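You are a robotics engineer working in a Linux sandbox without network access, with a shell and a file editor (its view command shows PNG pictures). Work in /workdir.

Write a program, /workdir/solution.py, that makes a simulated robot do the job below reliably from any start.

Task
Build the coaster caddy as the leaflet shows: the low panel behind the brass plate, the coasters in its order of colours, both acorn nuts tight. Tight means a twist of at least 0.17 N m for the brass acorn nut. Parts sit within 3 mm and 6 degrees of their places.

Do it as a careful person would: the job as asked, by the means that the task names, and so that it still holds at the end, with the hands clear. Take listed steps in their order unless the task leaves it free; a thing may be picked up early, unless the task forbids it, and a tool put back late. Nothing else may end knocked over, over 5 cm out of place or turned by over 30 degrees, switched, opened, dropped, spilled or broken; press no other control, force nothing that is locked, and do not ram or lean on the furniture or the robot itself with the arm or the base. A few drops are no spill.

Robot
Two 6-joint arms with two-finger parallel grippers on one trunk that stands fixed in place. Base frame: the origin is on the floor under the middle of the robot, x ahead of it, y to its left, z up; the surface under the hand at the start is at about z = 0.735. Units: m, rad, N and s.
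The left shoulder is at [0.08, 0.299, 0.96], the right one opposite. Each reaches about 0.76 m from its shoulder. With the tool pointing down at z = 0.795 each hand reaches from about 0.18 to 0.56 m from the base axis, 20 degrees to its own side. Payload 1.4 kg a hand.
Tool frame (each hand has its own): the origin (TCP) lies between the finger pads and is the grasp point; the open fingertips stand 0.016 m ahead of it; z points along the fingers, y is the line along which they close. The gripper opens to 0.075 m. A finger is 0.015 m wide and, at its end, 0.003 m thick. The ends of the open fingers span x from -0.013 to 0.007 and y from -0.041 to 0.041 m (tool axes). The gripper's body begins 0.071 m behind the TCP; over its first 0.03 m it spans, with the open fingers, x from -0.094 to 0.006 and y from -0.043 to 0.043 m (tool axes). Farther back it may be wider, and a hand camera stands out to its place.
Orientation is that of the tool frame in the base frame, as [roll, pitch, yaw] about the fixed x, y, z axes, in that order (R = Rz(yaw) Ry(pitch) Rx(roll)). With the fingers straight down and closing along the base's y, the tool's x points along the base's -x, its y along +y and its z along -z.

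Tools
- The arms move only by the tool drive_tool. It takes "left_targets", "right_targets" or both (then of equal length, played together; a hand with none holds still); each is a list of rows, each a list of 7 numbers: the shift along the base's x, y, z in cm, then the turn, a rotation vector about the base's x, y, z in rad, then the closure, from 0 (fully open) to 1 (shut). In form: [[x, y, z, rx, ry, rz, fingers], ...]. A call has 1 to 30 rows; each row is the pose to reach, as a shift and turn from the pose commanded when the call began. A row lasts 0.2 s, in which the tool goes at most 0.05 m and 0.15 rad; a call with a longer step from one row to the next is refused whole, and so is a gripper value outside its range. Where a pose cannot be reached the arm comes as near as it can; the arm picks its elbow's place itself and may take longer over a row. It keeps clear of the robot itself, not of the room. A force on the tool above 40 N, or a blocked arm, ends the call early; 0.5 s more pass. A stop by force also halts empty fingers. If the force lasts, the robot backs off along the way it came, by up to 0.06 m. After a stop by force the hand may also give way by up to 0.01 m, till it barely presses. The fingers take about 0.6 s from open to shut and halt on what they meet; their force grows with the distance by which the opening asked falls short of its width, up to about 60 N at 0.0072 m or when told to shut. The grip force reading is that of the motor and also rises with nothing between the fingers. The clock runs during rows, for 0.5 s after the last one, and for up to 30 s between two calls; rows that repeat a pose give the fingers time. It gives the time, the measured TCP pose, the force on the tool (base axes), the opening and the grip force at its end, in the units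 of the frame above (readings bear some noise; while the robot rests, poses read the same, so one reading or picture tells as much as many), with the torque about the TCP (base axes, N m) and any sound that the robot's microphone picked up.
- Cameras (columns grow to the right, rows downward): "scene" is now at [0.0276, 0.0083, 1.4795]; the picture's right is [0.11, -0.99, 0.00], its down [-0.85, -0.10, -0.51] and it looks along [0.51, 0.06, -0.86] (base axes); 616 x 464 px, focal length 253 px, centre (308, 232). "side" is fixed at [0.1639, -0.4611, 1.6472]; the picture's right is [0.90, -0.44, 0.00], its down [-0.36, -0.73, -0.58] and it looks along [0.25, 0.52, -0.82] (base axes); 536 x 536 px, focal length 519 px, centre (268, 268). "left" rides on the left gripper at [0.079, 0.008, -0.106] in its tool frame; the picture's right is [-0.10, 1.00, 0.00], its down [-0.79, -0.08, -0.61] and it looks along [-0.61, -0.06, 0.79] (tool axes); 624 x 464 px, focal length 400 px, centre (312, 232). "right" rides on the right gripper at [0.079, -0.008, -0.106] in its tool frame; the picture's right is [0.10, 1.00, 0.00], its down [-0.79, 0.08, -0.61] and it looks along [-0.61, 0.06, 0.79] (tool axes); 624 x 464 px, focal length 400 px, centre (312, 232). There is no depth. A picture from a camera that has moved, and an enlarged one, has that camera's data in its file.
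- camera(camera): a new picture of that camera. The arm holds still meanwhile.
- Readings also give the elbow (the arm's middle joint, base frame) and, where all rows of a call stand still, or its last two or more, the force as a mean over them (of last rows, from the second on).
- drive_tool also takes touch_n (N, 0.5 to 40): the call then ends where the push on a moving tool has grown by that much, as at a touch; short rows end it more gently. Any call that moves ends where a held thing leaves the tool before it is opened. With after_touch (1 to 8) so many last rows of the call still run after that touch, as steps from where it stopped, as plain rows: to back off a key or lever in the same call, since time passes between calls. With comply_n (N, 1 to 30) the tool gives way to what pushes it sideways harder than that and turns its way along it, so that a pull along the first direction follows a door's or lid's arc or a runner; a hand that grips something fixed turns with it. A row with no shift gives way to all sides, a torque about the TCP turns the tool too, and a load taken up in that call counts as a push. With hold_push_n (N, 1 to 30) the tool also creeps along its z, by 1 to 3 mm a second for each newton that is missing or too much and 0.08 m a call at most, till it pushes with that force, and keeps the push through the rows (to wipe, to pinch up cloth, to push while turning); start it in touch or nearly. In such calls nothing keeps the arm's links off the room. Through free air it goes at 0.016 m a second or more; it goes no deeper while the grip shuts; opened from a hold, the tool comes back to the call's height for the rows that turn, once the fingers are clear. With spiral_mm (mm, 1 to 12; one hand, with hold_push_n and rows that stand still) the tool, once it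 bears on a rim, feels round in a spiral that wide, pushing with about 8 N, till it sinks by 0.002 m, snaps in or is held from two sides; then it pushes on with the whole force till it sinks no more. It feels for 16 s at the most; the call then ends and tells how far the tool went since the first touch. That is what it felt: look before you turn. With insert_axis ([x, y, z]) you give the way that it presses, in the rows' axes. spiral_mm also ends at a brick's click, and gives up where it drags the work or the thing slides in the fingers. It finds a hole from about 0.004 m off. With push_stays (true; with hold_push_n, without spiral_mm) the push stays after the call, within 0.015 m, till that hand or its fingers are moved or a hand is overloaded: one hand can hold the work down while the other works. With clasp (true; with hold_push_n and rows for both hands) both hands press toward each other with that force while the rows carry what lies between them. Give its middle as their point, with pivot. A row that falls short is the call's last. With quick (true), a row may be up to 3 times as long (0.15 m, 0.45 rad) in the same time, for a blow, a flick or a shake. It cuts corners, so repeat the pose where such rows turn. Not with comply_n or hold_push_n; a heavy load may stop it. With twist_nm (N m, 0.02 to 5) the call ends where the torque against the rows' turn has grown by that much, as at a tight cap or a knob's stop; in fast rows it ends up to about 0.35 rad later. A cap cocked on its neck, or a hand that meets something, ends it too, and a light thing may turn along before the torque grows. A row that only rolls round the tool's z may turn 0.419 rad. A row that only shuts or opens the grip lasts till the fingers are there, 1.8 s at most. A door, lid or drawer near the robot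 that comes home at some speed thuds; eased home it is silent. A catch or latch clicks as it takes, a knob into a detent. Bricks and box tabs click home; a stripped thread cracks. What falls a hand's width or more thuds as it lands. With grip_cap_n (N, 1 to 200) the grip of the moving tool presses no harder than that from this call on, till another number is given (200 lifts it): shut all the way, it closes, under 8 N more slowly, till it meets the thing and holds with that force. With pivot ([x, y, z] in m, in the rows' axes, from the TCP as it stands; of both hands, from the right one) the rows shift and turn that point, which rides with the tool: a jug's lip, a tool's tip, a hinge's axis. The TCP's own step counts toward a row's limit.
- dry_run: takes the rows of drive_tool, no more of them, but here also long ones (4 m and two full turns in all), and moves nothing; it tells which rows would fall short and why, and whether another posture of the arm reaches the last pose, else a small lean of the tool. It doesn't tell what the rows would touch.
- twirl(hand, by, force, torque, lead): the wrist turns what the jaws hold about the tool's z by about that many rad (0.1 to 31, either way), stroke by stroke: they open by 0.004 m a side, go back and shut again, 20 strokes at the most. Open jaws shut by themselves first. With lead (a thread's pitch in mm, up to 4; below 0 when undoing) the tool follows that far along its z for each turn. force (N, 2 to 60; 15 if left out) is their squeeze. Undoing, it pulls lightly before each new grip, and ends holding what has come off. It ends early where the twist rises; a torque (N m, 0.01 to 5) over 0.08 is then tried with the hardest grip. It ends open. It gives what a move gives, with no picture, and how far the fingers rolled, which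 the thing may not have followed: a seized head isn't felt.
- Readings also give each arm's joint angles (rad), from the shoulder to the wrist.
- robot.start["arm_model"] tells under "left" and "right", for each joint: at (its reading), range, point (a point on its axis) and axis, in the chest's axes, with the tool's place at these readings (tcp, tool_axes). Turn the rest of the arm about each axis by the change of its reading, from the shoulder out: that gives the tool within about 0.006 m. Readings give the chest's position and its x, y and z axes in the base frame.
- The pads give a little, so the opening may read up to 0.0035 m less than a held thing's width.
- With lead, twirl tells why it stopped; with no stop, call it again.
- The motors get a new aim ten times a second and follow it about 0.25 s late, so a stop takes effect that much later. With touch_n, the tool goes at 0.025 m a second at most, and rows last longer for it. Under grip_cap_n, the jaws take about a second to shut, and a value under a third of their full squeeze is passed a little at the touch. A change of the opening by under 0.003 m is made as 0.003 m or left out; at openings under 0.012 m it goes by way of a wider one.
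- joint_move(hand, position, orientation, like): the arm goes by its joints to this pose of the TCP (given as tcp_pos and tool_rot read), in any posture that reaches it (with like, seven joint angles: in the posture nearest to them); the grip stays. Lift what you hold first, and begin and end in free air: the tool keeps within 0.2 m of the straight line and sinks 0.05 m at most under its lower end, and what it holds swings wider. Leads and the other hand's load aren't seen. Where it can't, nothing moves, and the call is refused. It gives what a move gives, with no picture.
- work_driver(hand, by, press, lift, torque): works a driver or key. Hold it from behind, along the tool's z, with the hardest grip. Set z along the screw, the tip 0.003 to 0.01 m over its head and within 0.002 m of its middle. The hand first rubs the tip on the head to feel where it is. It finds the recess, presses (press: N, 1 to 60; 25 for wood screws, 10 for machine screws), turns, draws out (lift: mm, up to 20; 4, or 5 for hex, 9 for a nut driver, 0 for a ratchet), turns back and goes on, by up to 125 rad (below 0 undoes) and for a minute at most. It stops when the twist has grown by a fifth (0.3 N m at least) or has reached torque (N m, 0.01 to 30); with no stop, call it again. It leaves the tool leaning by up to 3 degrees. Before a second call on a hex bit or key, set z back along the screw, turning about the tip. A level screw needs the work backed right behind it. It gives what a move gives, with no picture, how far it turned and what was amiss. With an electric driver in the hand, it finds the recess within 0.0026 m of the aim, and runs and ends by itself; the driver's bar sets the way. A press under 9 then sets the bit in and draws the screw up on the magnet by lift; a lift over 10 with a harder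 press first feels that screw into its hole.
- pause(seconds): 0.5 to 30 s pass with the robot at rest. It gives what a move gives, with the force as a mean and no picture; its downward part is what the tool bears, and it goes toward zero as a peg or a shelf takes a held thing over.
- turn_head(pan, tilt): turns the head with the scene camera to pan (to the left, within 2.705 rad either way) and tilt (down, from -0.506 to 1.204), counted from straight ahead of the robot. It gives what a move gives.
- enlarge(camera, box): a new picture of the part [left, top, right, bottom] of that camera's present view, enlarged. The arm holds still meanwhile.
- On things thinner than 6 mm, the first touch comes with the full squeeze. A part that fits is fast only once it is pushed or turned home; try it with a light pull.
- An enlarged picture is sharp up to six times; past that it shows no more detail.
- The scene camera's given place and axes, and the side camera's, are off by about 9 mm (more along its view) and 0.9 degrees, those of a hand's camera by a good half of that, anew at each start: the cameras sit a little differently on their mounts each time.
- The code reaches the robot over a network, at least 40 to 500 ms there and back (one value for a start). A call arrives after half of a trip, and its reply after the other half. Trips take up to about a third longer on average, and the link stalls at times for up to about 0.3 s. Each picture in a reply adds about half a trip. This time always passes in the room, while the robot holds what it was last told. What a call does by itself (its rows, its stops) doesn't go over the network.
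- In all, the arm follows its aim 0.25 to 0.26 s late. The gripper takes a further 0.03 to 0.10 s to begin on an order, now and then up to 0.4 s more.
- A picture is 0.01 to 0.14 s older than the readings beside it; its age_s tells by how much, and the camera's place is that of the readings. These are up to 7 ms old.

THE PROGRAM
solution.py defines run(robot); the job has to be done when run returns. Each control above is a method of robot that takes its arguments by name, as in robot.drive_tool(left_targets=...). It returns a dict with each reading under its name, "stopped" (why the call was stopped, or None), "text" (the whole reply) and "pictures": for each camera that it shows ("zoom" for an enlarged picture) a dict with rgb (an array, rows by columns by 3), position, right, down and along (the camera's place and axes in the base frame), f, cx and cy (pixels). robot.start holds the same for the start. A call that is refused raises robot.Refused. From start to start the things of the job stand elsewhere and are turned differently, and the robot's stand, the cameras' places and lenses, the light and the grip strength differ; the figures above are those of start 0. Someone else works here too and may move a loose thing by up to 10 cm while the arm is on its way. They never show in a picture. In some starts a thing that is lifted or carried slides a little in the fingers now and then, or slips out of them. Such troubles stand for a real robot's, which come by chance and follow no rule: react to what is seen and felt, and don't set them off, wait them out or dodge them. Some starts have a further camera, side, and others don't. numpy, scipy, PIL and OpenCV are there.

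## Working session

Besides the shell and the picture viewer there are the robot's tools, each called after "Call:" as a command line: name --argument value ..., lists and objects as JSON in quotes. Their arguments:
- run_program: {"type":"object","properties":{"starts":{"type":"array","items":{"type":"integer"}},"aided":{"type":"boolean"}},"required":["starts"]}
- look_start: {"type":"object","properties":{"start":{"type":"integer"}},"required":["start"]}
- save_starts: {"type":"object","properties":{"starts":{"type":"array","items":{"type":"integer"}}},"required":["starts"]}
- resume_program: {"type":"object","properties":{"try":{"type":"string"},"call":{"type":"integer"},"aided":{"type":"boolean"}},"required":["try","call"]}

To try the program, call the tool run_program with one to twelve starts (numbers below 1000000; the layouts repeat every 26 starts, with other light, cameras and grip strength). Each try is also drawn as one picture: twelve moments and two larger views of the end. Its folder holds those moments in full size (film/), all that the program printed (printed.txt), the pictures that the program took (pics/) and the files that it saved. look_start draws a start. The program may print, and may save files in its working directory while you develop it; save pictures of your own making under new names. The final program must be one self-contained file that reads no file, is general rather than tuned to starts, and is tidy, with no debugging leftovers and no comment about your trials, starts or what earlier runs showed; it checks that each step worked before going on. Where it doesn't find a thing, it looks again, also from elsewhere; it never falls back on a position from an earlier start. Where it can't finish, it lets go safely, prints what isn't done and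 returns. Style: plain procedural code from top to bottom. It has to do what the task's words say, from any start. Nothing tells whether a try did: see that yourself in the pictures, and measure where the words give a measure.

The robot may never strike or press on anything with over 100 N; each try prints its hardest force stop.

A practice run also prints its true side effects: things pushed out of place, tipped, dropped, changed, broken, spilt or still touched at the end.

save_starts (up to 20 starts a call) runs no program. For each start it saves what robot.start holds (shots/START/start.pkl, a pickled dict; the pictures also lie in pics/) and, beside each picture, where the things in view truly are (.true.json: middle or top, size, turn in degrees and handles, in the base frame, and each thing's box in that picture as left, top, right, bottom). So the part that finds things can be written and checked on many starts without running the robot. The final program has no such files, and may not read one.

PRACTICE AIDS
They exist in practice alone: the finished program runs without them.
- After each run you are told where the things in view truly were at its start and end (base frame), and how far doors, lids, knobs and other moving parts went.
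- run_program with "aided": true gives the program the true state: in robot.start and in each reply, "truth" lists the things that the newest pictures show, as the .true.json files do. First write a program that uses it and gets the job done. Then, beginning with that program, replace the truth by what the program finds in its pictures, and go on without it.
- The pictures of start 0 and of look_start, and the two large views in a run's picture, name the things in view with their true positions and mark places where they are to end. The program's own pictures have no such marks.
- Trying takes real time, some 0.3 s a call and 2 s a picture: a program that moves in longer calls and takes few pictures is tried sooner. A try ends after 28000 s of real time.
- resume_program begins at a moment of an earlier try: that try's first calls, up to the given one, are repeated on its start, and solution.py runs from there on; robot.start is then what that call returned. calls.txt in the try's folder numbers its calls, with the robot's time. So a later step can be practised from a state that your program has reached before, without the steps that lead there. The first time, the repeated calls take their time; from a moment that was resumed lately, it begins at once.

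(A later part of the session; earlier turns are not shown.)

```bash
cd /workdir; cat src/p5_looking.py; cat src/p4_moves.py
```

```text
# ---------------------------------------------------------------- measuring with all cameras

IN_PLACE = spread((0.6, 0.6, 0.3), (0.4, 0.4, 0.6))
IN_HAND = spread((0.8, 0.15, 0.8), (0.15, 0.8, 0.15))
AFTER_SLIDE = spread((2, 0.15, 2), (0.15, 2, 0.15))
ALONG_PADS = np.array([1, 0, 1, 0, 1, 0])
BASE_DRIFT = spread((0.7, 0.7, 0.01), (0.01, 0.01, 0.4))
HEAD_DRIFT = spread(0.3, 0.03)
SEEN, RECOGNISED = 0.35, 0.5  # the share of a thing's edges that confirms it, and that tells it from others


def raised(T, height):
    return pose((0, 0, height)) @ T


def extent(thing, T=None):
    """The corners of the box around a thing, where it is or at T."""
    return apply(place_of(thing) if T is None else T, corners_of(thing.shape.low, thing.shape.high))


def riders(cell, frame):
    return [t for t in cell.things.values() if rides_with(t, frame)]


def refine(cell, views, loose=()):
    """Fits the hands, the base and the loose frames to the views, and learns from it."""
    arms = [arm for arm in cell.arms if arm.load or any(view.eye is arm.eye for view in views)]
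    free = [(cell.things["base"], BASE_DRIFT), (cell.overview.eye, HEAD_DRIFT), *loose]
    free += [(arm.hand, hand_covariance(arm)) for arm in arms]
    found = fit(views, everything(cell), list(cell.things.values()), free, first_reach=10)
    for arm in arms:
        learn_errors(arm, found.covariance[arm.hand.name])
    return found


def tally(found, things):
    """How many edge pieces of these things were found, and how many should show."""
    return sum(found.count[t.name] * found.share[t.name] for t in things), sum(found.count[t.name] for t in things)


def is_seen(found, things, share=SEEN):
    good, count = tally(found, things)
    return count >= 12 and good > share * count


def peaks(steps, scores, count, gap):
    """The steps that score best, each at least gap away from the others."""
    best = []
    while len(best) < count and scores.max() > 0.05:
        best.append(steps[scores.argmax()])
        scores = scores * (np.linalg.norm((steps - best[-1]) * np.repeat([1, 40], 3), axis=1) > gap)
    return best


def snap(cell, views, frame, steps, doubt, found):
    """Where what rides with a frame matches poorly, moves the frame by a step that matches clearly better."""
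    things, own, start = everything(cell), riders(cell, frame), frame.pose
    good, count = tally(found, own)
    if good > 0.88 * count:
        return False
    trials = [((good + 8) / max(count, 1) + 0.04, start)]
    for step in peaks(steps, sum(sweep(view, things, own, frame, steps, 1.5) for view in views), 5, 5):
        frame.pose = start @ motion(step)
        good, shown = tally(fit(views, things, own, [(frame, doubt)], rounds=5, first_reach=6), own)
        trials.append((good / max(count, shown, 12), frame.pose))
    frame.pose = max(trials, key=lambda trial: trial[0])[1]
    return frame.pose is not start


def pictures(cell, arms, points):
    """A view from each of these hands, and one of the points from the head."""
    return [hand_view(cell, arm) for arm in arms] + [scene_view(cell, points)]


def information(cell, eye, frames):
    """How much a picture from a hand's camera would tell about the frames."""
    view = Record(f=400.0, eye=eye, centre=np.array([311.5, 231.5]), size=np.array([624, 464]))
    things = everything(cell)
    e = expected_edges(view, things, [t for t in cell.things.values() if t.name != "board"])
    J = edge_slopes(view, e, things, frames) * np.minimum(e.contrast, 0.6)[:, None]
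    return J.T @ J / (1 + len(J) / 400)


def viewpoints(cell, arm, poses, point):
    """Where the other hand best sees how this arm's load stands to the base, clear of its poses."""
    watcher, was = other_arm(cell, arm), [(a.hand, a.hand.pose) for a in cell.arms]
    busy = np.concatenate([arm_spheres(arm, joints, hand_spheres(30, arm.load))
                           for joints in [arm.joints, *[joints_for(arm, T) for T in poses]] if joints is not None])
    arm.hand.pose = poses[0]
    frames = [arm.grip, arm.hand, watcher.hand]
    known = information(cell, arm.eye, frames) + np.linalg.inv(block_diag(IN_HAND, *[spread(0.7, 0.15)] * 2))
    lever = apply(inverse(poses[0]), np.array(point, float))
    slopes = np.r_[np.c_[np.eye(3), np.cross(np.eye(3), lever).T], np.c_[np.zeros((3, 3)), 50 * np.eye(3)]]
    slopes, options = np.c_[slopes, slopes, np.zeros((6, 6))], []
    for yaw, pitch in itertools.product(range(-120, 31, 15), (10, 25, 40)):
        for distance in (220, 270, 330, 400):
            T = looking_at(watcher, point, yaw * watcher.side, pitch, distance)
            joints = joints_for(watcher, T)
            if joints is None or joint_room(joints) < 0.05:
                continue
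            spheres = arm_spheres(watcher, joints, hand_spheres(FULL_GAP))
            if room_between(spheres, busy) > ARM_ROOM + 10 and room_to_things(spheres, obstacles(cell)) > 20:
                watcher.hand.pose = T
                doubt = slopes @ np.linalg.inv(known + information(cell, watcher.eye, frames)) @ slopes.T
                options.append((np.sqrt(np.trace(doubt)) + 0.02 * np.abs(joints - watcher.joints).max(), T))
                break
    for hand, T in was:
        hand.pose = T
    return [T for _, T in sorted(options, key=lambda option: option[0])]


def watch(cell, arm, poses, point):
    """Brings the other hand to where it sees the point. Returns the hands that look on."""
    watcher = other_arm(cell, arm)
    watcher.opening = FULL_GAP
    if any(travel(cell, watcher, T) for T in viewpoints(cell, arm, poses, point)[:4]):
        return [arm, watcher]
    park(cell, watcher)
    return [arm]


# ---------------------------------------------------------------- searching

def leeway(thing):
    """The steps by which a standing thing may be off its supposed place, and its doubt after the best one."""
    thin = thing.shape.high - thing.shape.low < 10
    turns = [span(9 * thin[1], 3), span(9 * thin[0], 3), span(0 if "nut" in thing.name else 6, 3)]
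    doubt = spread((2, 2, 0.1), (0.2 + thin[1], 0.2 + thin[0], 2))
    return grid_steps(span(12, 2), span(12, 2), [0], *turns), doubt


def look_at(cell, arms, thing):
    """Measures a thing that stands free. Tells whether it is still there."""
    views, was, (steps, doubt) = pictures(cell, arms, extent(thing)), thing.pose, leeway(thing)
    found = refine(cell, views, [(thing, doubt)])
    there, fitted = is_seen(found, [thing]), thing.pose
    if thing.parent is None and snap(cell, views, thing, steps, doubt, found):
        if is_possible(cell, thing) and is_seen(refine(cell, views, [(thing, doubt)]), [thing], RECOGNISED):
            return True
    thing.pose = fitted if there else was
    return there


def outlooks(cell, point):
    """Views of the mat around a point: from the head, then from each hand in turn."""
    for arm in cell.arms:
        park(cell, arm)
    yield scene_view(cell, corners_of(point - (130, 130, 0), point + (130, 130, 130)))
    for y in (-200, 200):
        yield scene_view(cell, corners_of((-190, y - 200, 0), (190, y + 200, 50)))
    for arm in sorted(cell.arms, key=lambda arm: -arm.side * point[1]):
        for yaw in (-25, 25, -75):
            if travel(cell, arm, looking_at(arm, point + (0, 0, 30), yaw * arm.side, 25, 350)):
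                yield hand_view(cell, arm)
        park(cell, arm)


def recognise(cell, thing, view, steps, doubt):
    """Tells whether the view shows a thing about where it has been put, and fits it there."""
    own = riders(cell, thing)
    found = fit([view], everything(cell), own, [(thing, doubt)])
    if snap(cell, [view], thing, steps, doubt, found):
        found = fit([view], everything(cell), own, [(thing, doubt)])
    return is_seen(found, own, RECOGNISED)


def room_around(cell, thing, points):
    return room_to_things(np.c_[points, np.zeros(len(points))], obstacles(cell, *riders(cell, thing)))


def is_possible(cell, thing):
    """Tells whether a thing would stand clear of the others where it has been put."""
    edges = thing.shape.middle
    return (room_around(cell, thing, apply(thing.pose, (edges + edges.mean(0)) / 2)) > -1
            and room_around(cell, thing, apply(raised(thing.pose, 4), edges)) > -2.5)


def likely_places(cell, thing, view, level):
    """The poses at this level over the mat at which a standing thing would best match the view."""
    own, T = riders(cell, thing), place_of(thing)
    mat = new_thing("mat", shape([], plain=[box((-900, 900), (-900, 900), (-9, 0), MAT)]))
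    seen = cast(view, pixel_grid(np.zeros(2), view.size, 400), [mat]).point[:, :2].clip((-175, -370), (175, 370))
    centre, reach = (seen.max(0) + seen.min(0)) / 2, np.ptp(seen, axis=0) / 2
    middle = cast(view, view.size[None] * (0.5, 0.35), [mat]).point[0, :2].clip((-175, -370), (175, 370))
    put(thing, upright(*middle, level, heading(T)), None)
    steps = grid_steps(span(reach[0], 3), span(reach[1], 3), yaw=span(0 if "nut" in thing.name else 42, 6))
    steps[:, :3] = (steps[:, :3] + (*(centre - middle), 0)) @ thing.pose[:3, :3]
    return [thing.pose @ motion(step) for step in peaks(steps, sweep(view, [*own, mat], own, thing, steps, 2), 8, 20)]


def look_for(cell, thing, view, seats=()):
    """Tells whether a view shows a thing: on or over one of the seats, where it was, or anywhere on the mat."""
    was, parent = place_of(thing), thing.parent
    for seat in seats:
        put(thing, seat, cell.things["base"])
        way = handling(thing.name)
        if recognise(cell, thing, view, grid_steps(z=np.arange(0, way.mouth, 2)), 2 * way.play):
            return True
    put(thing, was, parent)
    levels = (BLOCK_HEIGHT, 0) if thing.name == "handle" else (0,)
    for T in ([] if parent else [was]) + [T for level in levels for T in likely_places(cell, thing, view, level)]:
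        put(thing, T, None)
        if recognise(cell, thing, view, *leeway(thing)) and is_possible(cell, thing):
            return True
    put(thing, was, parent)
    return False


def find(cell, thing, seats=()):
    """Looks for a thing from one place after another."""
    for view in outlooks(cell, place_of(thing)[:3, 3] * (1, 1, 0)):
        refine(cell, [view])
        if look_for(cell, thing, view, seats):
            return
    raise Unfinished(f"the {thing.name} is nowhere to be seen standing on the board")


def name_coasters(cell):
    """Tells the coasters in the rack apart: the two reddest are burgundy, the two greenest green."""
    coasters = [cell.things.pop(f"coaster {k}") for k in range(6)]
    view = scene_view(cell, np.concatenate([extent(coaster) for coaster in coasters]))
    pixels = pixel_grid(np.zeros(2), view.size - 1, 30000)
    owner = cast(view, pixels, coasters + everything(cell)).owner
    redness = tones(view.image)[pixels[:, 1].astype(int), pixels[:, 0].astype(int), 1]
    if min((owner == k).sum() for k in range(6)) < 20:
        raise Unfinished("the coasters' colours cannot be seen")
    ranks = np.argsort([np.median(redness[owner == k]) for k in range(6)]).reshape(3, 2)
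    for pair, colour, code in zip(ranks, ("green", "black", "burgundy"), (GREEN, BLACK, WINE)):
        for which, k in zip(("first", "second"), sorted(pair)):
            name = f"{which} {colour} coaster"
            cell.things[name] = new_thing(name, coaster_shape(code), coasters[k].pose)


def find_nuts(cell):
    for name in ("right nut", "left nut"):
        cell.things[name] = new_thing(name, nut_shape(), upright(z=-100))
        find(cell, cell.things[name])


# ---------------------------------------------------------------- clearance and routes

BODY_SPHERES = np.array(
    [(x, y, -87, 19) for x in (-80, -56, -32, -8) for y in (-33, -11, 11, 33)]
    + [(-44, 0, z, 36) for z in (-125, -155, -185)]
    + [(83, 0, -116, 21), (55, 0, -125, 12), (35, 0, -128, 12), (12, 0, -132, 14)], float)
TRAVEL_ROOM, ARM_ROOM = 12.0, 70.0


def surroundings():
    """Space to keep out of: the leaflet behind the mat, the neighbours beside it, the table."""
    return new_thing("surroundings", shape([], plain=[
        box((185, 500), (-900, 900), (-50, 330), UNKNOWN), box((-200, 185), (400, 900), (-50, 80), UNKNOWN),
        box((-260, 185), (-900, 900), (-80, -9), UNKNOWN)]))


def robot_shape():
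    """The plate on which the arms stand, their feet and the post of the head."""
    feet = [box((0, 120), (y - 60, y + 60), (840, 895), ROBOT) for y in (-300, 300)]
    return shape([], plain=[box((-100, 165), (-450, 450), (700, 840), ROBOT),
                            box((-60, 50), (-50, 50), (840, 1500), ROBOT), *feet])


def hand_spheres(gap, load=None):
    """Spheres (x, y, z, radius) in the tool frame that cover the hand and what it holds."""
    levels = np.linspace(15, -71, 12)
    near, far, outer = [np.interp(-levels, -FINGER_SECTIONS[:, 0], FINGER_SECTIONS[:, k]) for k in (1, 2, 3)]
    finger = np.array([(x, gap / 2 + y, z, 1) for z, a, b, thick in zip(levels, near, far, outer)
                       for x in np.linspace(a, b, 2 + int((a - b) / 10))
                       for y in (1, np.interp(x, (b - 1, max(b, -13)), (2 if z > -40 else thick / 2, thick - 1)))])
    parts = [BODY_SPHERES, finger, finger * (1, -1, 1, 1)]
    if load is not None:
        points = apply(load.parent.pose @ load.pose, load.shape.middle[load.shape.paint[:, 0] < 0])
        parts.append(np.c_[points, np.zeros(len(points))])
    return np.concatenate(parts)


def arm_spheres(arm, joints, of_hand):
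    """Spheres that cover the links and the hand, in the board's frame."""
    points, _, T = true_chain(arm, joints)
    links = np.concatenate([np.linspace(points[k], points[k + 1], n) for k, n in ((1, 5), (2, 6), (3, 2))])
    return np.r_[np.c_[links, np.full(len(links), 42)], np.c_[apply(T, of_hand[:, :3]), of_hand[:, 3]]]


def room_to_things(spheres, things, enough=30.0):
    """The least distance from the spheres to the things, up to enough."""
    room = enough
    for thing in things:
        local, radius = apply(inverse(place_of(thing)), spheres[:, :3]), spheres[:, 3]
        near = np.maximum(thing.shape.low - local, local - thing.shape.high).max(1) - radius < room
        local, radius = local[near], radius[near]
        for s in thing.shape.solids if len(local) else ():
            outside = np.linalg.norm(np.maximum(np.maximum(s.low - local, local - s.high), 0), axis=1)
            near = outside - radius < room
            if near.any():
                distance = np.maximum(depth_in([s], local[near]), np.where(outside > 0, outside, -1e3)[near])
                room = min(room, (distance - radius[near]).min())
    return room


def coarse_spheres(spheres):
    return np.r_[spheres[spheres[:, 3] > 5], spheres[spheres[:, 3] <= 5][::12]]


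def room_between(spheres, others):
    a, b = coarse_spheres(spheres), coarse_spheres(others)
    return (np.linalg.norm(a[:, None, :3] - b[:, :3], axis=2) - a[:, 3:] - b[:, 3]).min()


def other_arm(cell, arm):
    return cell.arms[arm is cell.arms[0]]


def present_spheres(arm):
    return arm_spheres(arm, arm.joints, hand_spheres(arm.gap, arm.load))


def obstacles(cell, *but):
    return [t for t in [*cell.things.values(), cell.surroundings, cell.body]
            if not any(t is x for x in (*but, *[arm.load for arm in cell.arms]))]


def joint_line(a, b, step):
    return np.linspace(a, b, 2 + int(np.abs(b - a).max() / step))[1:]


def find_route(cell, arm, goal):
    """Joint poses that lead to the goal clear of everything, or None."""
    of_hand, things = hand_spheres(max(arm.gap, arm.opening), arm.load), obstacles(cell)
    other = present_spheres(other_arm(cell, arm))

    def rooms(path):
        spheres = np.concatenate([arm_spheres(arm, joints, of_hand) for joints in path])
        return np.array([room_to_things(spheres, things, 50), room_between(spheres, other)])

    unsure = 2 * np.sqrt(np.trace(hand_covariance(arm)[:3, :3]))
    wanted = np.array([min(TRAVEL_ROOM + unsure, 50), ARM_ROOM])
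    at_goal = rooms([goal])
    if at_goal[1] < ARM_ROOM:
        return None
    wanted = np.minimum(wanted, np.minimum(rooms([arm.joints]), at_goal) - 2)
    random, drawn_in = np.random.default_rng(0), np.array([0, -0.3, 0, 0, 0, 0])
    detours = [[np.clip(arm.joints + (goal - arm.joints) * share + size * (drawn_in + random.normal(0, 0.3, 6)),
                        JOINT_LOW + 0.05, JOINT_HIGH - 0.05) for share in shares]
               for size in np.linspace(0.2, 2, 60) for shares in ([0.5], [0.1, 0.9])]
    routes = [[arm.joints, *via, goal] for via in [[], *detours] if all(joint_room(j) > 0 for j in via)]
    routes.sort(key=lambda r: np.linalg.norm(np.diff(r, axis=0) * (2, 2, 2, 1, 1, 0.5), axis=1).sum())
    for route in routes:
        if all((rooms(joint_line(a, b, step)) >= wanted).all()
               for step in (0.3, 0.025) for a, b in zip(route, route[1:])):
            return route
    return None


def eased(count):
    """Shares of a way for so many rows, starting and ending gently."""
    return (1 - np.cos(np.pi * np.arange(1, count + 1) / count)) / 2


def route_poses(arm, route):
    targets = []
    for a, b in zip(route, route[1:]):
        poses = [as_read(arm, joints) for joints in np.linspace(a, b, 9)]
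        steps = np.array([between(A, B) for A, B in zip(poses, poses[1:])])
        count = 8 * max(np.linalg.norm(steps[:, :3], axis=1).max() / 25, np.linalg.norm(steps[:, 3:], axis=1).max() / 0.08)
        targets += [as_read(arm, a + (b - a) * share) for share in eased(2 + int(count))]
    return targets


def travel(cell, arm, T):
    """Takes the hand to T through free air, moving the other arm aside if need be."""
    goal = joints_for(arm, T)
    route = None if goal is None else find_route(cell, arm, goal)
    if route is None and goal is not None and other_arm(cell, arm).load is None:
        park(cell, other_arm(cell, arm))
        route = find_route(cell, arm, goal)
    return route is not None and drive(cell, arm, route_poses(arm, route) + [as_read(arm, goal)])


def park(cell, arm):
    goal = solve_joints(arm.side, tool_pose((170, 130 * arm.side, 50), 0, 10))
    if np.abs(goal - arm.joints).max() < 0.05:
        return True
    route = find_route(cell, arm, goal)
    return route is not None and drive(cell, arm, route_poses(arm, route))


def straight(cell, arm, T, speed=8.0, rest=1, **options):
    """Moves the hand in a straight line to T, by about speed mm a row."""
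    start = arm.hand.pose
    step = between(start, T)
    count = 1 + int(max(np.linalg.norm(step[:3]) / speed, np.linalg.norm(step[3:]) / 0.07))
    path = [joints_for(arm, start @ motion(step * share)) for share in eased(count)]
    if path[-1] is None:
        return False
    targets = [as_read(arm, joints) for joints in path if joints is not None]
    return drive(cell, arm, targets + targets[-1:] * rest, **options)


# ---------------------------------------------------------------- looking

def hand_things(arm):
    return [arm.hand, *arm.fingers]


def everything(cell):
    return [*cell.things.values(), *[t for arm in cell.arms for t in hand_things(arm) + arm.links]]


def hand_view(cell, arm):
    return new_view(cell.robot.camera(camera=arm.name)["pictures"][arm.name], arm.eye)


def looking_at(arm, point, yaw, pitch, distance, row=140):
    """The hand's pose that shows a point just beyond the fingertips in its camera."""
    T = tool_pose((0, 0, 0), yaw, pitch)
    sight = apply(T @ arm.eye.pose, distance * unit(np.array([0, (row - 232) / 400, 1])))
    return pose(np.array(point) - sight, T[:3, :3])


def scene_view(cell, points):
    """An enlarged picture from the head of the part of the room in which the points lie."""
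    pixels = project(cell.overview, np.array(points, float))
    half = cell.overview.size * np.clip(((np.ptp(pixels, axis=0) + 12) / cell.overview.size).max(), 1 / 6, 1) / 2
    middle = np.clip((pixels.min(0) + pixels.max(0)) / 2, half, cell.overview.size - half)
    low, high = middle - half, middle + half
    reply = cell.robot.enlarge(camera="scene", box=[int(x) for x in (*low, *high)])
    return new_view(reply["pictures"]["zoom"], cell.overview.eye)


def corners_of(low, high):
    return np.array(list(itertools.product(*zip(low, high))), float)


def find_board(cell):
    """Finds the board with the head's camera, which places the robot in the board's frame."""
    things, board = list(cell.things.values()), cell.things["board"]
    for attempt, (pan, tilt) in enumerate([(0, 1.0), (0.25, 0.95), (-0.25, 0.95), (0, 0.85)]):
        cell.robot.turn_head(pan=pan, tilt=tilt)
        picture = cell.robot.camera(camera="scene")["pictures"]["scene"]
        eye = new_thing("head", None, camera_pose(picture), cell.body)
        cell.overview, cell.body.pose = new_view(picture, eye), upright(-470, 0, -744)
        rough_fit(cell.overview, things, [], cell.body, spread((50, 100, 10), (0.5, 0.5, 3)), attempt)
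        camera, stand = place_of(eye), cell.body.pose
        cell.body.pose = upright(stand[0, 3], stand[1, 3], -744, np.degrees(np.arctan2(stand[1, 0], stand[0, 0])))
        put(eye, camera, cell.body)
        view = scene_view(cell, corners_of((-200, -400, 0), (200, 400, 100)))
        if fit([view], things, things, [(eye, spread(15, 1.5))], rounds=9).share[board.name] > 0.5:
            stand = place_of(eye) @ inverse(camera_pose(picture))
            camera, yaw = place_of(eye), np.degrees(np.arctan2(stand[1, 0], stand[0, 0]))
            middle = apply(inverse(stand), np.zeros(3))
            cell.body.pose = inverse(upright(middle[0], middle[1], 744, -yaw))
            put(eye, camera, cell.body)
            for arm in cell.arms:
                arm.stand = cell.body.pose @ arm.shoulder
                follow(arm, arm.joints)
            return
    raise Unfinished("the board with the kit was not found")


def find_mount(arm, view):
    """Finds where the camera sits on the hand from the fingers in its picture."""
    steps = grid_steps(span(18, 2), span(14, 1), span(20, 2))
    nominal, own = arm.eye.pose, hand_things(arm)
    arm.eye.pose = nominal @ motion(steps[sweep(view, own, arm.fingers, arm.eye, steps, 2).argmax()])
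    if fit([view], own, arm.fingers, [(arm.eye, spread(4, 0.3))]).overall > 0.6:
        return True
    arm.eye.pose = nominal
    return False


def locate_hand(cell, arm, view):
    """Finds the hand on the board while its place is still unsure, and learns from it."""
    things, covariance = list(cell.things.values()), hand_covariance(arm)
    for seed in range(3):
        arm.hand.pose = true_chain(arm, arm.joints)[2]
        if seed or np.trace(covariance[:3, :3]) > 9:
            rough_fit(view, things, hand_things(arm), arm.hand, covariance + spread(2, 0.3), seed)
        found = fit([view], everything(cell), things, [(arm.hand, spread(8, 2))], rounds=8)
        if found.overall > 0.55:
            measured = np.linalg.inv(found.covariance[arm.hand.name] + spread(0.1, 0.02))
            doubt = np.linalg.inv(measured + np.linalg.inv(covariance))
            expected = true_chain(arm, arm.joints)[2]
            arm.hand.pose = expected @ motion(doubt @ measured @ between(expected, arm.hand.pose))
            learn_errors(arm, doubt)
            return True
    arm.hand.pose = true_chain(arm, arm.joints)[2]
    return False


def calibrate(cell, arm):
    """Looks at the board from several postures to learn how the arm differs from its readings."""
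    mounted, located = False, 0
    for y, yaw, pitch, distance in [(140, 0, 20, 400), (150, -45, 25, 350), (60, -90, 20, 330), (200, 35, 15, 330),
                                    (200, 0, 0, 300), (40, -20, 45, 300), (100, -60, 5, 320), (150, 0, 35, 300)]:
        if located < 6 and travel(cell, arm, looking_at(arm, (0, y * arm.side, 20), yaw * arm.side, pitch, distance)):
            view = hand_view(cell, arm)
            mounted = mounted or find_mount(arm, view)
            located += mounted and locate_hand(cell, arm, view)
    if located < 3:
        raise Unfinished(f"the {arm.name} hand's camera did not find the board")


def new_cell(robot):
    """All that is known of the robot and the things around it."""
    cell = Record(robot=robot, things=kit(), surroundings=surroundings(), overview=None,
                  body=new_thing("robot", robot_shape(), upright(-470, 0, -744)),
                  arms=[new_arm(robot.start, "left", 1), new_arm(robot.start, "right", -1)])
    for arm in cell.arms:
        arm.stand = cell.body.pose @ arm.shoulder
    take_readings(cell, robot.start)
    return cell
```

```bash
cd /workdir; cat src/p3_arms.py; cat dev/hooks.py; cat dev/tr.sh dev/ed.py dev/build.py
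```

```text
# ---------------------------------------------------------------- the arms and their errors

JOINT_LOW = np.array([-2.583, -1.536, 0.035, -1.536, 0.035, -2.059])
JOINT_HIGH = np.array([3.019, 2.059, 3.054, 1.536, 3.107, 2.059])
JOINT_POINTS = np.array([[0, 0, -40.9], [20, 0, 0], [20, 0, 264], [-40, 0, 509], [-40, 0, 583], [-40, 0, 583]])
LINK_MASSES = np.array([1.2, 1.0, 0.4, 0.3, 0.7])
UPPER_ARM, FOREARM, FOREARM_BEND, WRIST = 264.0, np.hypot(60, 245), np.arctan2(-60, 245), 74.0
TOOL_LENGTH, TOOL_ASIDE, FULL_GAP = 166.3, 44.0, 75.0

# What makes a hand lie elsewhere than it is read, as parts of one vector that the pictures refine:
# the joints' zero, sag and backlash, the arm's stand, the tool's seat, and a rest that soon passes.
OFFSET, SAG, LASH, STAND, TOOL, REST = [slice(6 * k, 6 * k + 6) for k in range(6)]
USUAL_ERRORS = np.radians([0] * 6 + [0, 0.04, 0.16, 0.6, 0.6, 0.6] + [0.11] * 6 + [0] * 18)
REST_SPREAD = np.radians([0.05, 0.04, 0.04, 0.06, 0.08, 0.08])
ERROR_SPREAD = np.r_[np.radians([2.5] * 6 + [0, 0.05, 0.1, 0.4, 0.4, 0.4] + [0.04] * 6), [15, 15, 8],
                     np.radians([0.7, 0.7, 1.2]), [1] * 3, np.radians([0.4] * 3), REST_SPREAD]
ERROR_DRIFT = np.r_[np.radians([0.01] * 6), [0] * 12, [0.03] * 3, [0] * 15]


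class Unfinished(Exception):
    """A step of the job did not work."""


class Slipped(Exception):
    """A load has left the fingers."""


def chain(side, joints):
    """Points and axes of the joints, and the tool's pose, in the frame of the shoulder."""
    axes = np.array([[0, 0, -side], [0, 1, 0], [0, 1, 0], [0, 1, 0], [-side, 0, 0], [0, 1, 0]], float)
    turns, points, T = Rotation.from_rotvec(axes * joints[:, None]).as_matrix(), JOINT_POINTS.copy(), np.eye(4)
    for k, point in enumerate(JOINT_POINTS):
        points[k], axes[k] = apply(T, point), T[:3, :3] @ axes[k]
        T = T @ pose(point - turns[k] @ point, turns[k])
    home = pose((TOOL_ASIDE - 40, -side * TOOL_LENGTH, 583), [[1, 0, 0], [0, 0, -side], [0, side, 0]])
    return points, axes, T @ home


def solve_joints(side, T):
    """The joints that put the tool at T in the frame of the shoulder, or None."""
    wrist = T[:3, 3] - TOOL_LENGTH * T[:3, 2] - TOOL_ASIDE * T[:3, 0]
    bearing = np.arctan2(wrist[1], wrist[0])
    ahead = np.cos(bearing) * T[0, 2] + np.sin(bearing) * T[1, 2]
    aside = np.cos(bearing) * T[1, 2] - np.sin(bearing) * T[0, 2]
    lean = np.arctan2(ahead, T[2, 2]) % (2 * np.pi)
    out, up = np.hypot(*wrist[:2]) - 20 - WRIST * np.sin(lean), wrist[2] - WRIST * np.cos(lean)
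    cosine = (out ** 2 + up ** 2 - UPPER_ARM ** 2 - FOREARM ** 2) / (2 * UPPER_ARM * FOREARM)
    if abs(cosine) > 1:
        return None
    bend = np.arccos(cosine)
    shoulder = np.arctan2(out, up) - np.arctan2(FOREARM * np.sin(bend), UPPER_ARM + FOREARM * cosine)
    elbow = bend - FOREARM_BEND
    joints = np.array([-side * bearing, shoulder, elbow, lean - shoulder - elbow,
                       np.arccos(np.clip(-side * aside, -1, 1)), 0])
    roll = chain(side, joints)[2][:3, :3].T @ T[:3, :3]
    joints[5] = -side * np.arctan2(roll[1, 0], roll[0, 0])
    return joints


def gravity_torques(side, joints):
    points, axes, T = chain(side, joints)
    centres = np.r_[(points[1:4] + points[2:5]) / 2, [points[4], apply(T, np.array([-30, 0, -100]))]]
    carried = LINK_MASSES * (np.arange(5) >= np.arange(6)[:, None] - 1)
    levers = (carried[..., None] * (centres - points[:, None])).sum(1) / 1000
    return 9.8 * (axes[:, 1] * levers[:, 0] - axes[:, 0] * levers[:, 1])


def lag_after(arm, change, torques):
    """On which side of its backlash each link stands after the motors have turned by change."""
    dragged = np.clip(arm.lag - change / np.maximum(arm.errors[LASH], 5e-4), -1, 1)
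    return np.where(np.abs(torques) > 0.08, np.sign(torques), dragged)


def joint_errors(arm, joints, lag=None):
    return (arm.errors[OFFSET] + arm.errors[REST] + arm.errors[SAG] * gravity_torques(arm.side, joints)
            + arm.errors[LASH] * (arm.lag if lag is None else lag))


def true_chain(arm, joints):
    """Where the joints and the hand really are at these joint readings."""
    points, axes, T = chain(arm.side, joints + joint_errors(arm, joints))
    stand = arm.stand @ motion(arm.errors[STAND])
    return apply(stand, points), axes @ stand[:3, :3].T, stand @ T @ motion(arm.errors[TOOL])


def joints_for(arm, T):
    """The joint readings at which the hand is really at T, or None if that is out of reach."""
    stand = arm.stand @ motion(arm.errors[STAND])
    real = solve_joints(arm.side, inverse(stand) @ T @ inverse(motion(arm.errors[TOOL])))
    if real is None:
        return None
    joints = real - joint_errors(arm, real - arm.errors[OFFSET])
    lag = lag_after(arm, 6 * (joints - arm.joints), gravity_torques(arm.side, joints))
    joints = real - joint_errors(arm, joints, lag)
    return joints if joint_room(joints) > 0.01 else None


def joint_room(joints):
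    """How far the arm is from the nearest joint stop or from being stretched out."""
    return min((joints - JOINT_LOW).min(), (JOINT_HIGH - joints).min(), (joints[2] + FOREARM_BEND - 0.25) / 3)


def error_slopes(arm):
    """How the hand moves, in its own axes, for a change in each of the errors."""
    points, axes, T = true_chain(arm, arm.joints)
    stand = arm.stand @ motion(arm.errors[STAND])
    joints = np.r_[np.cross(axes, T[:3, 3] - points).T, axes.T]
    shifted = np.r_[stand[:3, :3], np.zeros((3, 3))]
    turned = np.r_[np.cross(stand[:3, :3].T, T[:3, 3] - stand[:3, 3]).T, stand[:3, :3]]
    own = np.kron(np.eye(2), T[:3, :3].T)
    joints, sag = own @ joints, gravity_torques(arm.side, arm.joints)
    return np.c_[joints, joints * sag, joints * arm.lag, own @ shifted, own @ turned, np.eye(6), joints]


def hand_covariance(arm):
    H = error_slopes(arm)
    return H @ arm.doubt @ H.T + spread(0.1, 0.02)


def learn_errors(arm, covariance):
    """Kalman update of the arm's errors from its hand's fitted pose and that pose's covariance."""
    before = arm.errors
    for _ in range(3):
        H, expected = error_slopes(arm), hand_covariance(arm)
        gain = arm.doubt @ H.T @ np.linalg.inv(expected)
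        arm.errors = before + gain @ (between(true_chain(arm, arm.joints)[2], arm.hand.pose)
                                      + H @ (arm.errors - before))
    arm.doubt = arm.doubt - gain @ (expected - covariance) @ gain.T + np.diag(ERROR_DRIFT ** 2)


def camera_pose(picture):
    axes = np.array([picture["right"], picture["down"], picture["along"]]).T
    return pose(1000 * np.array(picture["position"]), Rotation.from_matrix(axes).as_matrix())


def read_tool(reply, name):
    return pose(1000 * np.array(reply[name + "_tcp_pos"]),
                Rotation.from_euler("xyz", reply[name + "_tool_rot"]).as_matrix())


def new_arm(start, name, side):
    shoulder = pose(1000 * np.array(start["chest position"]) + (60, 300 * side, 0))
    hand = new_thing(name + " hand", gripper_shape())
    mount = inverse(read_tool(start, name)) @ camera_pose(start["pictures"][name])
    return Record(name=name, side=side, shoulder=shoulder, stand=shoulder, hand=hand, errors=USUAL_ERRORS,
                  doubt=np.diag(ERROR_SPREAD ** 2), eye=new_thing(name + " eye", None, mount, hand),
                  fingers=[new_thing(f"{name} finger {s}", finger_shape(s), parent=hand) for s in (-1, 1)],
                  links=[new_thing(f"{name} link {k}", link_shape(length))
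                         for k, length in enumerate((UPPER_ARM, FOREARM, WRIST))]
                  + [new_thing(name + " camera", shape([], plain=[box((68, 98), (-22, 22), (-135, -100), ROBOT)]),
                               parent=hand)],
                  grip=new_thing(name + " grip", None, parent=hand), load=None, opening=FULL_GAP,
                  joints=np.zeros(6), lag=np.zeros(6), command=read_tool(start, name))


def follow(arm, joints):
    """Brings the arm's model to these joint readings."""
    kept = np.ones(len(arm.errors))
    kept[REST] = np.exp(-np.abs(joints - arm.joints) / 0.02)
    arm.errors, arm.doubt = arm.errors * kept, arm.doubt * np.outer(kept, kept)
    arm.doubt[REST, REST] += np.diag((1 - kept[REST] ** 2) * REST_SPREAD ** 2)
    arm.lag = lag_after(arm, joints - arm.joints, gravity_torques(arm.side, joints))
    points, axes, arm.hand.pose = true_chain(arm, joints)
    arm.joints = joints
    for link, a, b, axis in zip(arm.links, points[1:4], points[2:5], axes[1:4]):
        link.pose = pose(a, np.c_[axis, np.cross(unit(b - a), axis), unit(b - a)])


def take_readings(cell, reply):
    for arm in cell.arms:
        arm.read = read_tool(reply, arm.name)
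        arm.gap, arm.twist = 1000 * reply[arm.name + "_finger_gap"], reply[arm.name + "_ft_torque"][2]
        joints = solve_joints(arm.side, inverse(arm.shoulder) @ arm.read)
        follow(arm, np.delete(reply[arm.name + "_joint angles"], 2) if joints is None else joints)
        for s, finger in zip((-1, 1), arm.fingers):
            finger.pose = pose((0, s * arm.gap / 2, 0))


def rows_for(arm, targets):
    """Rows of drive_tool for tool poses as the robot reads them."""
    turns = Rotation.from_matrix([T[:3, :3] @ arm.command[:3, :3].T for T in targets]).as_rotvec()
    closure = float(np.clip(1 - arm.opening / FULL_GAP, 0, 1))
    return [[*map(float, (T[:3, 3] - arm.command[:3, 3]) / 10), *map(float, turn), closure]
            for T, turn in zip(targets, turns)]


def as_read(arm, joints):
    return arm.shoulder @ chain(arm.side, joints)[2]


def drive(cell, arm, targets, touching=False, **options):
    """Sends the tool through poses as the robot reads them. Tells whether it got to the last one.

    The next move counts from where the tool came to rest, which makes up for sag and friction.
    After a move that ends touching something, it counts from where the tool was sent.
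    """
    for first in range(0, len(targets), 30):
        some = targets[first:first + 30]
        reply = cell.robot.drive_tool(**{arm.name + "_targets": rows_for(arm, some)}, **options)
        short = reply["stopped"] or "out of reach" in reply["text"]
        for T in some[:-1]:
            passed = solve_joints(arm.side, inverse(arm.shoulder) @ T)
            if not short and passed is not None and np.linalg.norm(T[:3, 3] - some[-1][:3, 3]) > 5:
                follow(arm, passed)
        take_readings(cell, reply)
        arm.command = arm.read if short or not touching and first + 30 >= len(targets) else some[-1]
        if short and arm.load:
            take_readings(cell, cell.robot.pause(seconds=1))
        if any(holder.load and holder.gap < 2 for holder in cell.arms):
            raise Slipped
        if short:
            return False
    return True
# ---- development hooks
import pickle as _pk, os as _os, time as _time, sys as _sys, traceback as _tb
np.set_printoptions(precision=2, suppress=True, linewidth=200)
class _Proxy:
    def __init__(s, robot):
        s.r=robot; s.start=robot.start; s.Refused=robot.Refused; s.n=0; s.f=open('trace.txt','w'); s.t=0; s.log=[]; s.t0=_time.time(); s.real={}
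    def __getattr__(s, name):
        fn=getattr(s.r,name)
        def call(**kw):
            s.n+=1;t=_time.time()
            try: r=fn(**kw)
            except Exception as e:
                note(s.n,name,'REFUSED',e); raise
            a=s.real.setdefault(name,[0,0]);a[0]+=1;a[1]+=_time.time()-t
            s.t=r.get('time',s.t)
            txt=[x for x in r['text'].split('\n') if not x.startswith(('left_','right_','chest','head','time')) and 'joints allow' not in x]
            opt={k:v for k,v in kw.items() if not k.endswith('targets')}
            rows=''.join(k[0]+str(len(v)) for k,v in kw.items() if k.endswith('targets'))
            h='left' if 'left_targets' in kw else 'right'
            ex='' if 'time' not in r else f"F{r[h+'_wrist_force']} Mz{r[h+'_ft_torque'][2]} gap {1000*r[h+'_finger_gap']:.1f} {r[h+'_finger_force']}"
            if name not in('camera','enlarge'): s.f.write(f"  #{s.n} t{s.t} {name if name!='drive_tool' else ''}{rows} {opt or ''} {ex} {r['stopped'] or ''} {txt or ''}\n")
            s.log.append((s.n,name,kw,{k:v for k,v in r.items() if k not in('pictures','text')}))
            return r
        return call
_P=None
def note(*a):
    _P.f.write(f'[{_P.n}] '+' '.join(str(x) for x in a)+'\n'); _P.f.flush()
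def say(*a):
    print(*a); note(*a)
def deg(d): return np.asarray(d)*np.repeat([1,180/np.pi],3)
def save_state(cell,tag):
    r=cell.robot; cell.robot=None
    _pk.dump(cell,open(f'state_{_P.n:04d}_{tag.replace(" ","_")}.pkl','wb')); cell.robot=r
def load_state(robot,fn):
    cell=_pk.load(open(fn,'rb')); cell.robot=robot; _P.n=int(_os.path.basename(fn).split('_')[1]); return cell
def _overlay(view,things,used=None,z=1):
    used=used or [t for t in things if len(t.shape.middle)]
    e=expected_edges(view,things,used)
    im=cv2.resize((255*(view.image/255.)**.7).astype(np.uint8),None,fx=z,fy=z,interpolation=cv2.INTER_CUBIC)
    if not len(e.point): return im
    off,w=find_edges(view,e,np.full(len(e.point),3.))
    f=lambda p:tuple(int(x) for x in ((p+.5)*z-.5)*16)
    for i in np.flatnonzero(~e.line):
        col=(255,0,0) if w[i]==0 else ((0,255,0) if abs(off[i])<.8 else (255,255,0))
        cv2.line(im,f(e.pixel[i]-e.along[i]*.4),f(e.pixel[i]+e.along[i]*.4),col,1,cv2.LINE_AA,4)
    return im
def _begin(robot):
    global _P
    _P=_Proxy(robot); return _P
def _end():
    note('real',round(_time.time()-_P.t0),{k:(v[0],round(v[1])) for k,v in _P.real.items()},'cpu',round(_time.process_time()))
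    _pk.dump(_P.log,open('log.pkl','wb')); _P.f.flush()
def _desc(p):
    if not p: return 'NONE'
    g=p.grip;z=g[:3,2];y=g[:3,1]
    yaw=np.degrees(np.arctan2(-y[0],y[1]));pit=np.degrees(np.arctan2(z@[np.cos(np.radians(yaw)),np.sin(np.radians(yaw)),0],-z[2]))
    return f"{p.arm.name[0]} at {g[:3,3].round()} yaw {yaw:.0f} pitch {pit:.0f} goal {p.goal[:3,3].round()} {np.degrees(np.arctan2(p.goal[1,0],p.goal[0,0])):.0f} cost {p.cost:.2f} room {p.room:.1f} drop {p.drop}"
_G=Record(seat=None,thing=None,cell=None)
def _rel(cell):
    if _G.thing is None or _G.seat is None: return ''
    return deg(between(seat_of(cell,_G.thing,_G.seat),place_of(_G.thing)))
def _wrap(name,show=None,before=None):
    fn=globals()[name]
    def w(*a,**k):
        if before: before(*a,**k)
        r=fn(*a,**k)
        if show: show(r,*a,**k)
        return r
    globals()[name]=w
def _show_refine(f,cell,views,loose=(),*a):
    names=['board','base']+[a.load.name for a in cell.arms if a.load]+[t.name for t,_ in loose if t.shape]
    note('look',' '.join(f"{k}:{f.count[k]}/{f.share[k]:.2f}" for k in names if k in f.count),'rel',_rel(cell),'base',deg(between(np.eye(4),cell.things['base'].pose))[[0,1,5]],*[f"grip {deg(between(np.eye(4),a.grip.pose))}" for a in cell.arms if a.load])
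    ims=[_overlay(v,everything(cell),z=1.5) for v in views]
    h=max(i.shape[0] for i in ims)
    cv2.imwrite(f'o_{_P.n:04d}.jpg',np.hstack([np.pad(i,((0,h-i.shape[0]),(0,0),(0,0))) for i in ims])[...,::-1])
def _set_seat(cell,thing,plan,seat): _G.thing,_G.seat=thing,seat
def _no_seat(*a,**k): _G.thing=None
def _nut_seat(cell,nut): _G.thing,_G.seat=nut,raised(assembly()[nut.name],-THREAD_LENGTH)
def _xy(t): return deg(between(np.eye(4),place_of(t)))
_wrap('refine',_show_refine)
_wrap('plan_part',lambda r,cell,thing,*a:note('PLAN',thing.name,_desc(r)))
_wrap('take',lambda r,cell,thing,plan:note('TAKE',thing.name,r),_no_seat)
_wrap('insert',lambda r,cell,thing,*a:note('INSERT',thing.name,r,_rel(cell)),_set_seat)
_wrap('enter',lambda r,*a:note('ENTER',r))
_wrap('slide_in',lambda r,*a:r or note('SLIDE_IN failed'))
_wrap('put_aside',lambda r,*a:note('PUT_ASIDE',r))
_wrap('snap',lambda r,cell,views,frame,*a:r and note('SNAP',frame.name,deg(between(np.eye(4),frame.pose))))
_wrap('look_for',lambda r,cell,thing,*a:note('LOOK_FOR',thing.name,r,_xy(thing),getattr(thing.parent,'name',None)))
_wrap('plan_strokes',lambda r,*a:note('STROKES',r and (r.arm.name,r.pitch,r.middle,r.stroke)))
_wrap('watch',lambda r,*a:len(r)==2 or note('NO WATCHER'))
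_wrap('wrench',lambda r,*a:note('WRENCH',r))
_wrap('prepare',lambda r,cell:save_state(cell,'ready'))
_wrap('fit_part',lambda r,cell,thing,seat:(note('FITTED',thing.name,round(off_seat(cell,thing,seat),2)),save_state(cell,thing.name)))
_wrap('tighten',lambda r,cell,nut:(note('TIGHT',nut.name),save_state(cell,'tight '+nut.name)),_nut_seat)
_wrap('misplaced',lambda r,cell:note('MISPLACED',r),_no_seat)
_wrap('travel',lambda r,cell,arm,T:r or note('travel failed',arm.name,T[:3,3]))
_wrap('straight',lambda r,cell,arm,T,**k:note('   ->',r if not r else '', 'rel' if arm.load and _G.thing else 'err',_rel(cell) if arm.load and _G.thing else deg(between(T,arm.hand.pose))))
_run=run
def run(robot):
    robot=_begin(robot)
    _pk.dump(robot.start,open('start.pkl','wb'))
    try: _run(robot)
    except Exception: say(_tb.format_exc())
    _end()
#!/bin/bash
# tr.sh RUN FROM TO [width]
awk -v a=$2 -v b=$3 '{ if (match($0,/^\[[0-9]+\]/)) n=substr($0,2,RLENGTH-2)+0; else if (match($0,/^  #[0-9]+/)) n=substr($0,4,RLENGTH-3)+0; if (n>=a && n<=b) print }' /workdir/runs/$1/trace.txt | sed -E "s/\{'grip_cap_n': 200\}//; s/  +/ /g; s/\[ /[/g" | cut -c1-${4:-170}
def sub(fn,a,b,cnt=1):
    fn='/workdir/src/'+[f for f in __import__('os').listdir('/workdir/src') if f.startswith(fn)][0] if not fn.startswith('/') else fn
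    s=open(fn).read()
    assert a in s,(fn,a)
    open(fn,'w').write(s.replace(a,b,cnt))
def fun(fn,name,new):
    """replace the top-level function name by new text"""
    import re
    fn='/workdir/src/'+[f for f in __import__('os').listdir('/workdir/src') if f.startswith(fn)][0]
    s=open(fn).read()
    m=re.search(r'^def '+name+r'\(.*?(?=^\S(?<!\))|\Z)',s[:],re.S|re.M)
    i=s.index('def '+name+'(') if s.startswith('def '+name+'(') else s.index('\ndef '+name+'(')+1
    m=re.compile(r'\n\n\n(?=\S)').search(s,i)
    j=m.start()+1 if m else len(s)
    new=new.strip('\n')
    open(fn,'w').write(s[:i]+new+'\n'+s[j:] if new else s[:i-2]+s[j:])
import sys,glob
parts=sorted(glob.glob('/workdir/src/p[0-9]*.py'))
text=''.join(open(p).read() for p in parts)
open('/workdir/dev/sol.py','w').write(text)
if len(sys.argv)>1:
    if sys.argv[1]=='final': open('/workdir/solution.py','w').write(text)
    else: open('/workdir/solution.py','w').write(text+'\n\n'+open('/workdir/dev/hooks.py').read()+'\n'+open(sys.argv[1]).read())
print(len(text.split('\n')),'lines')
```

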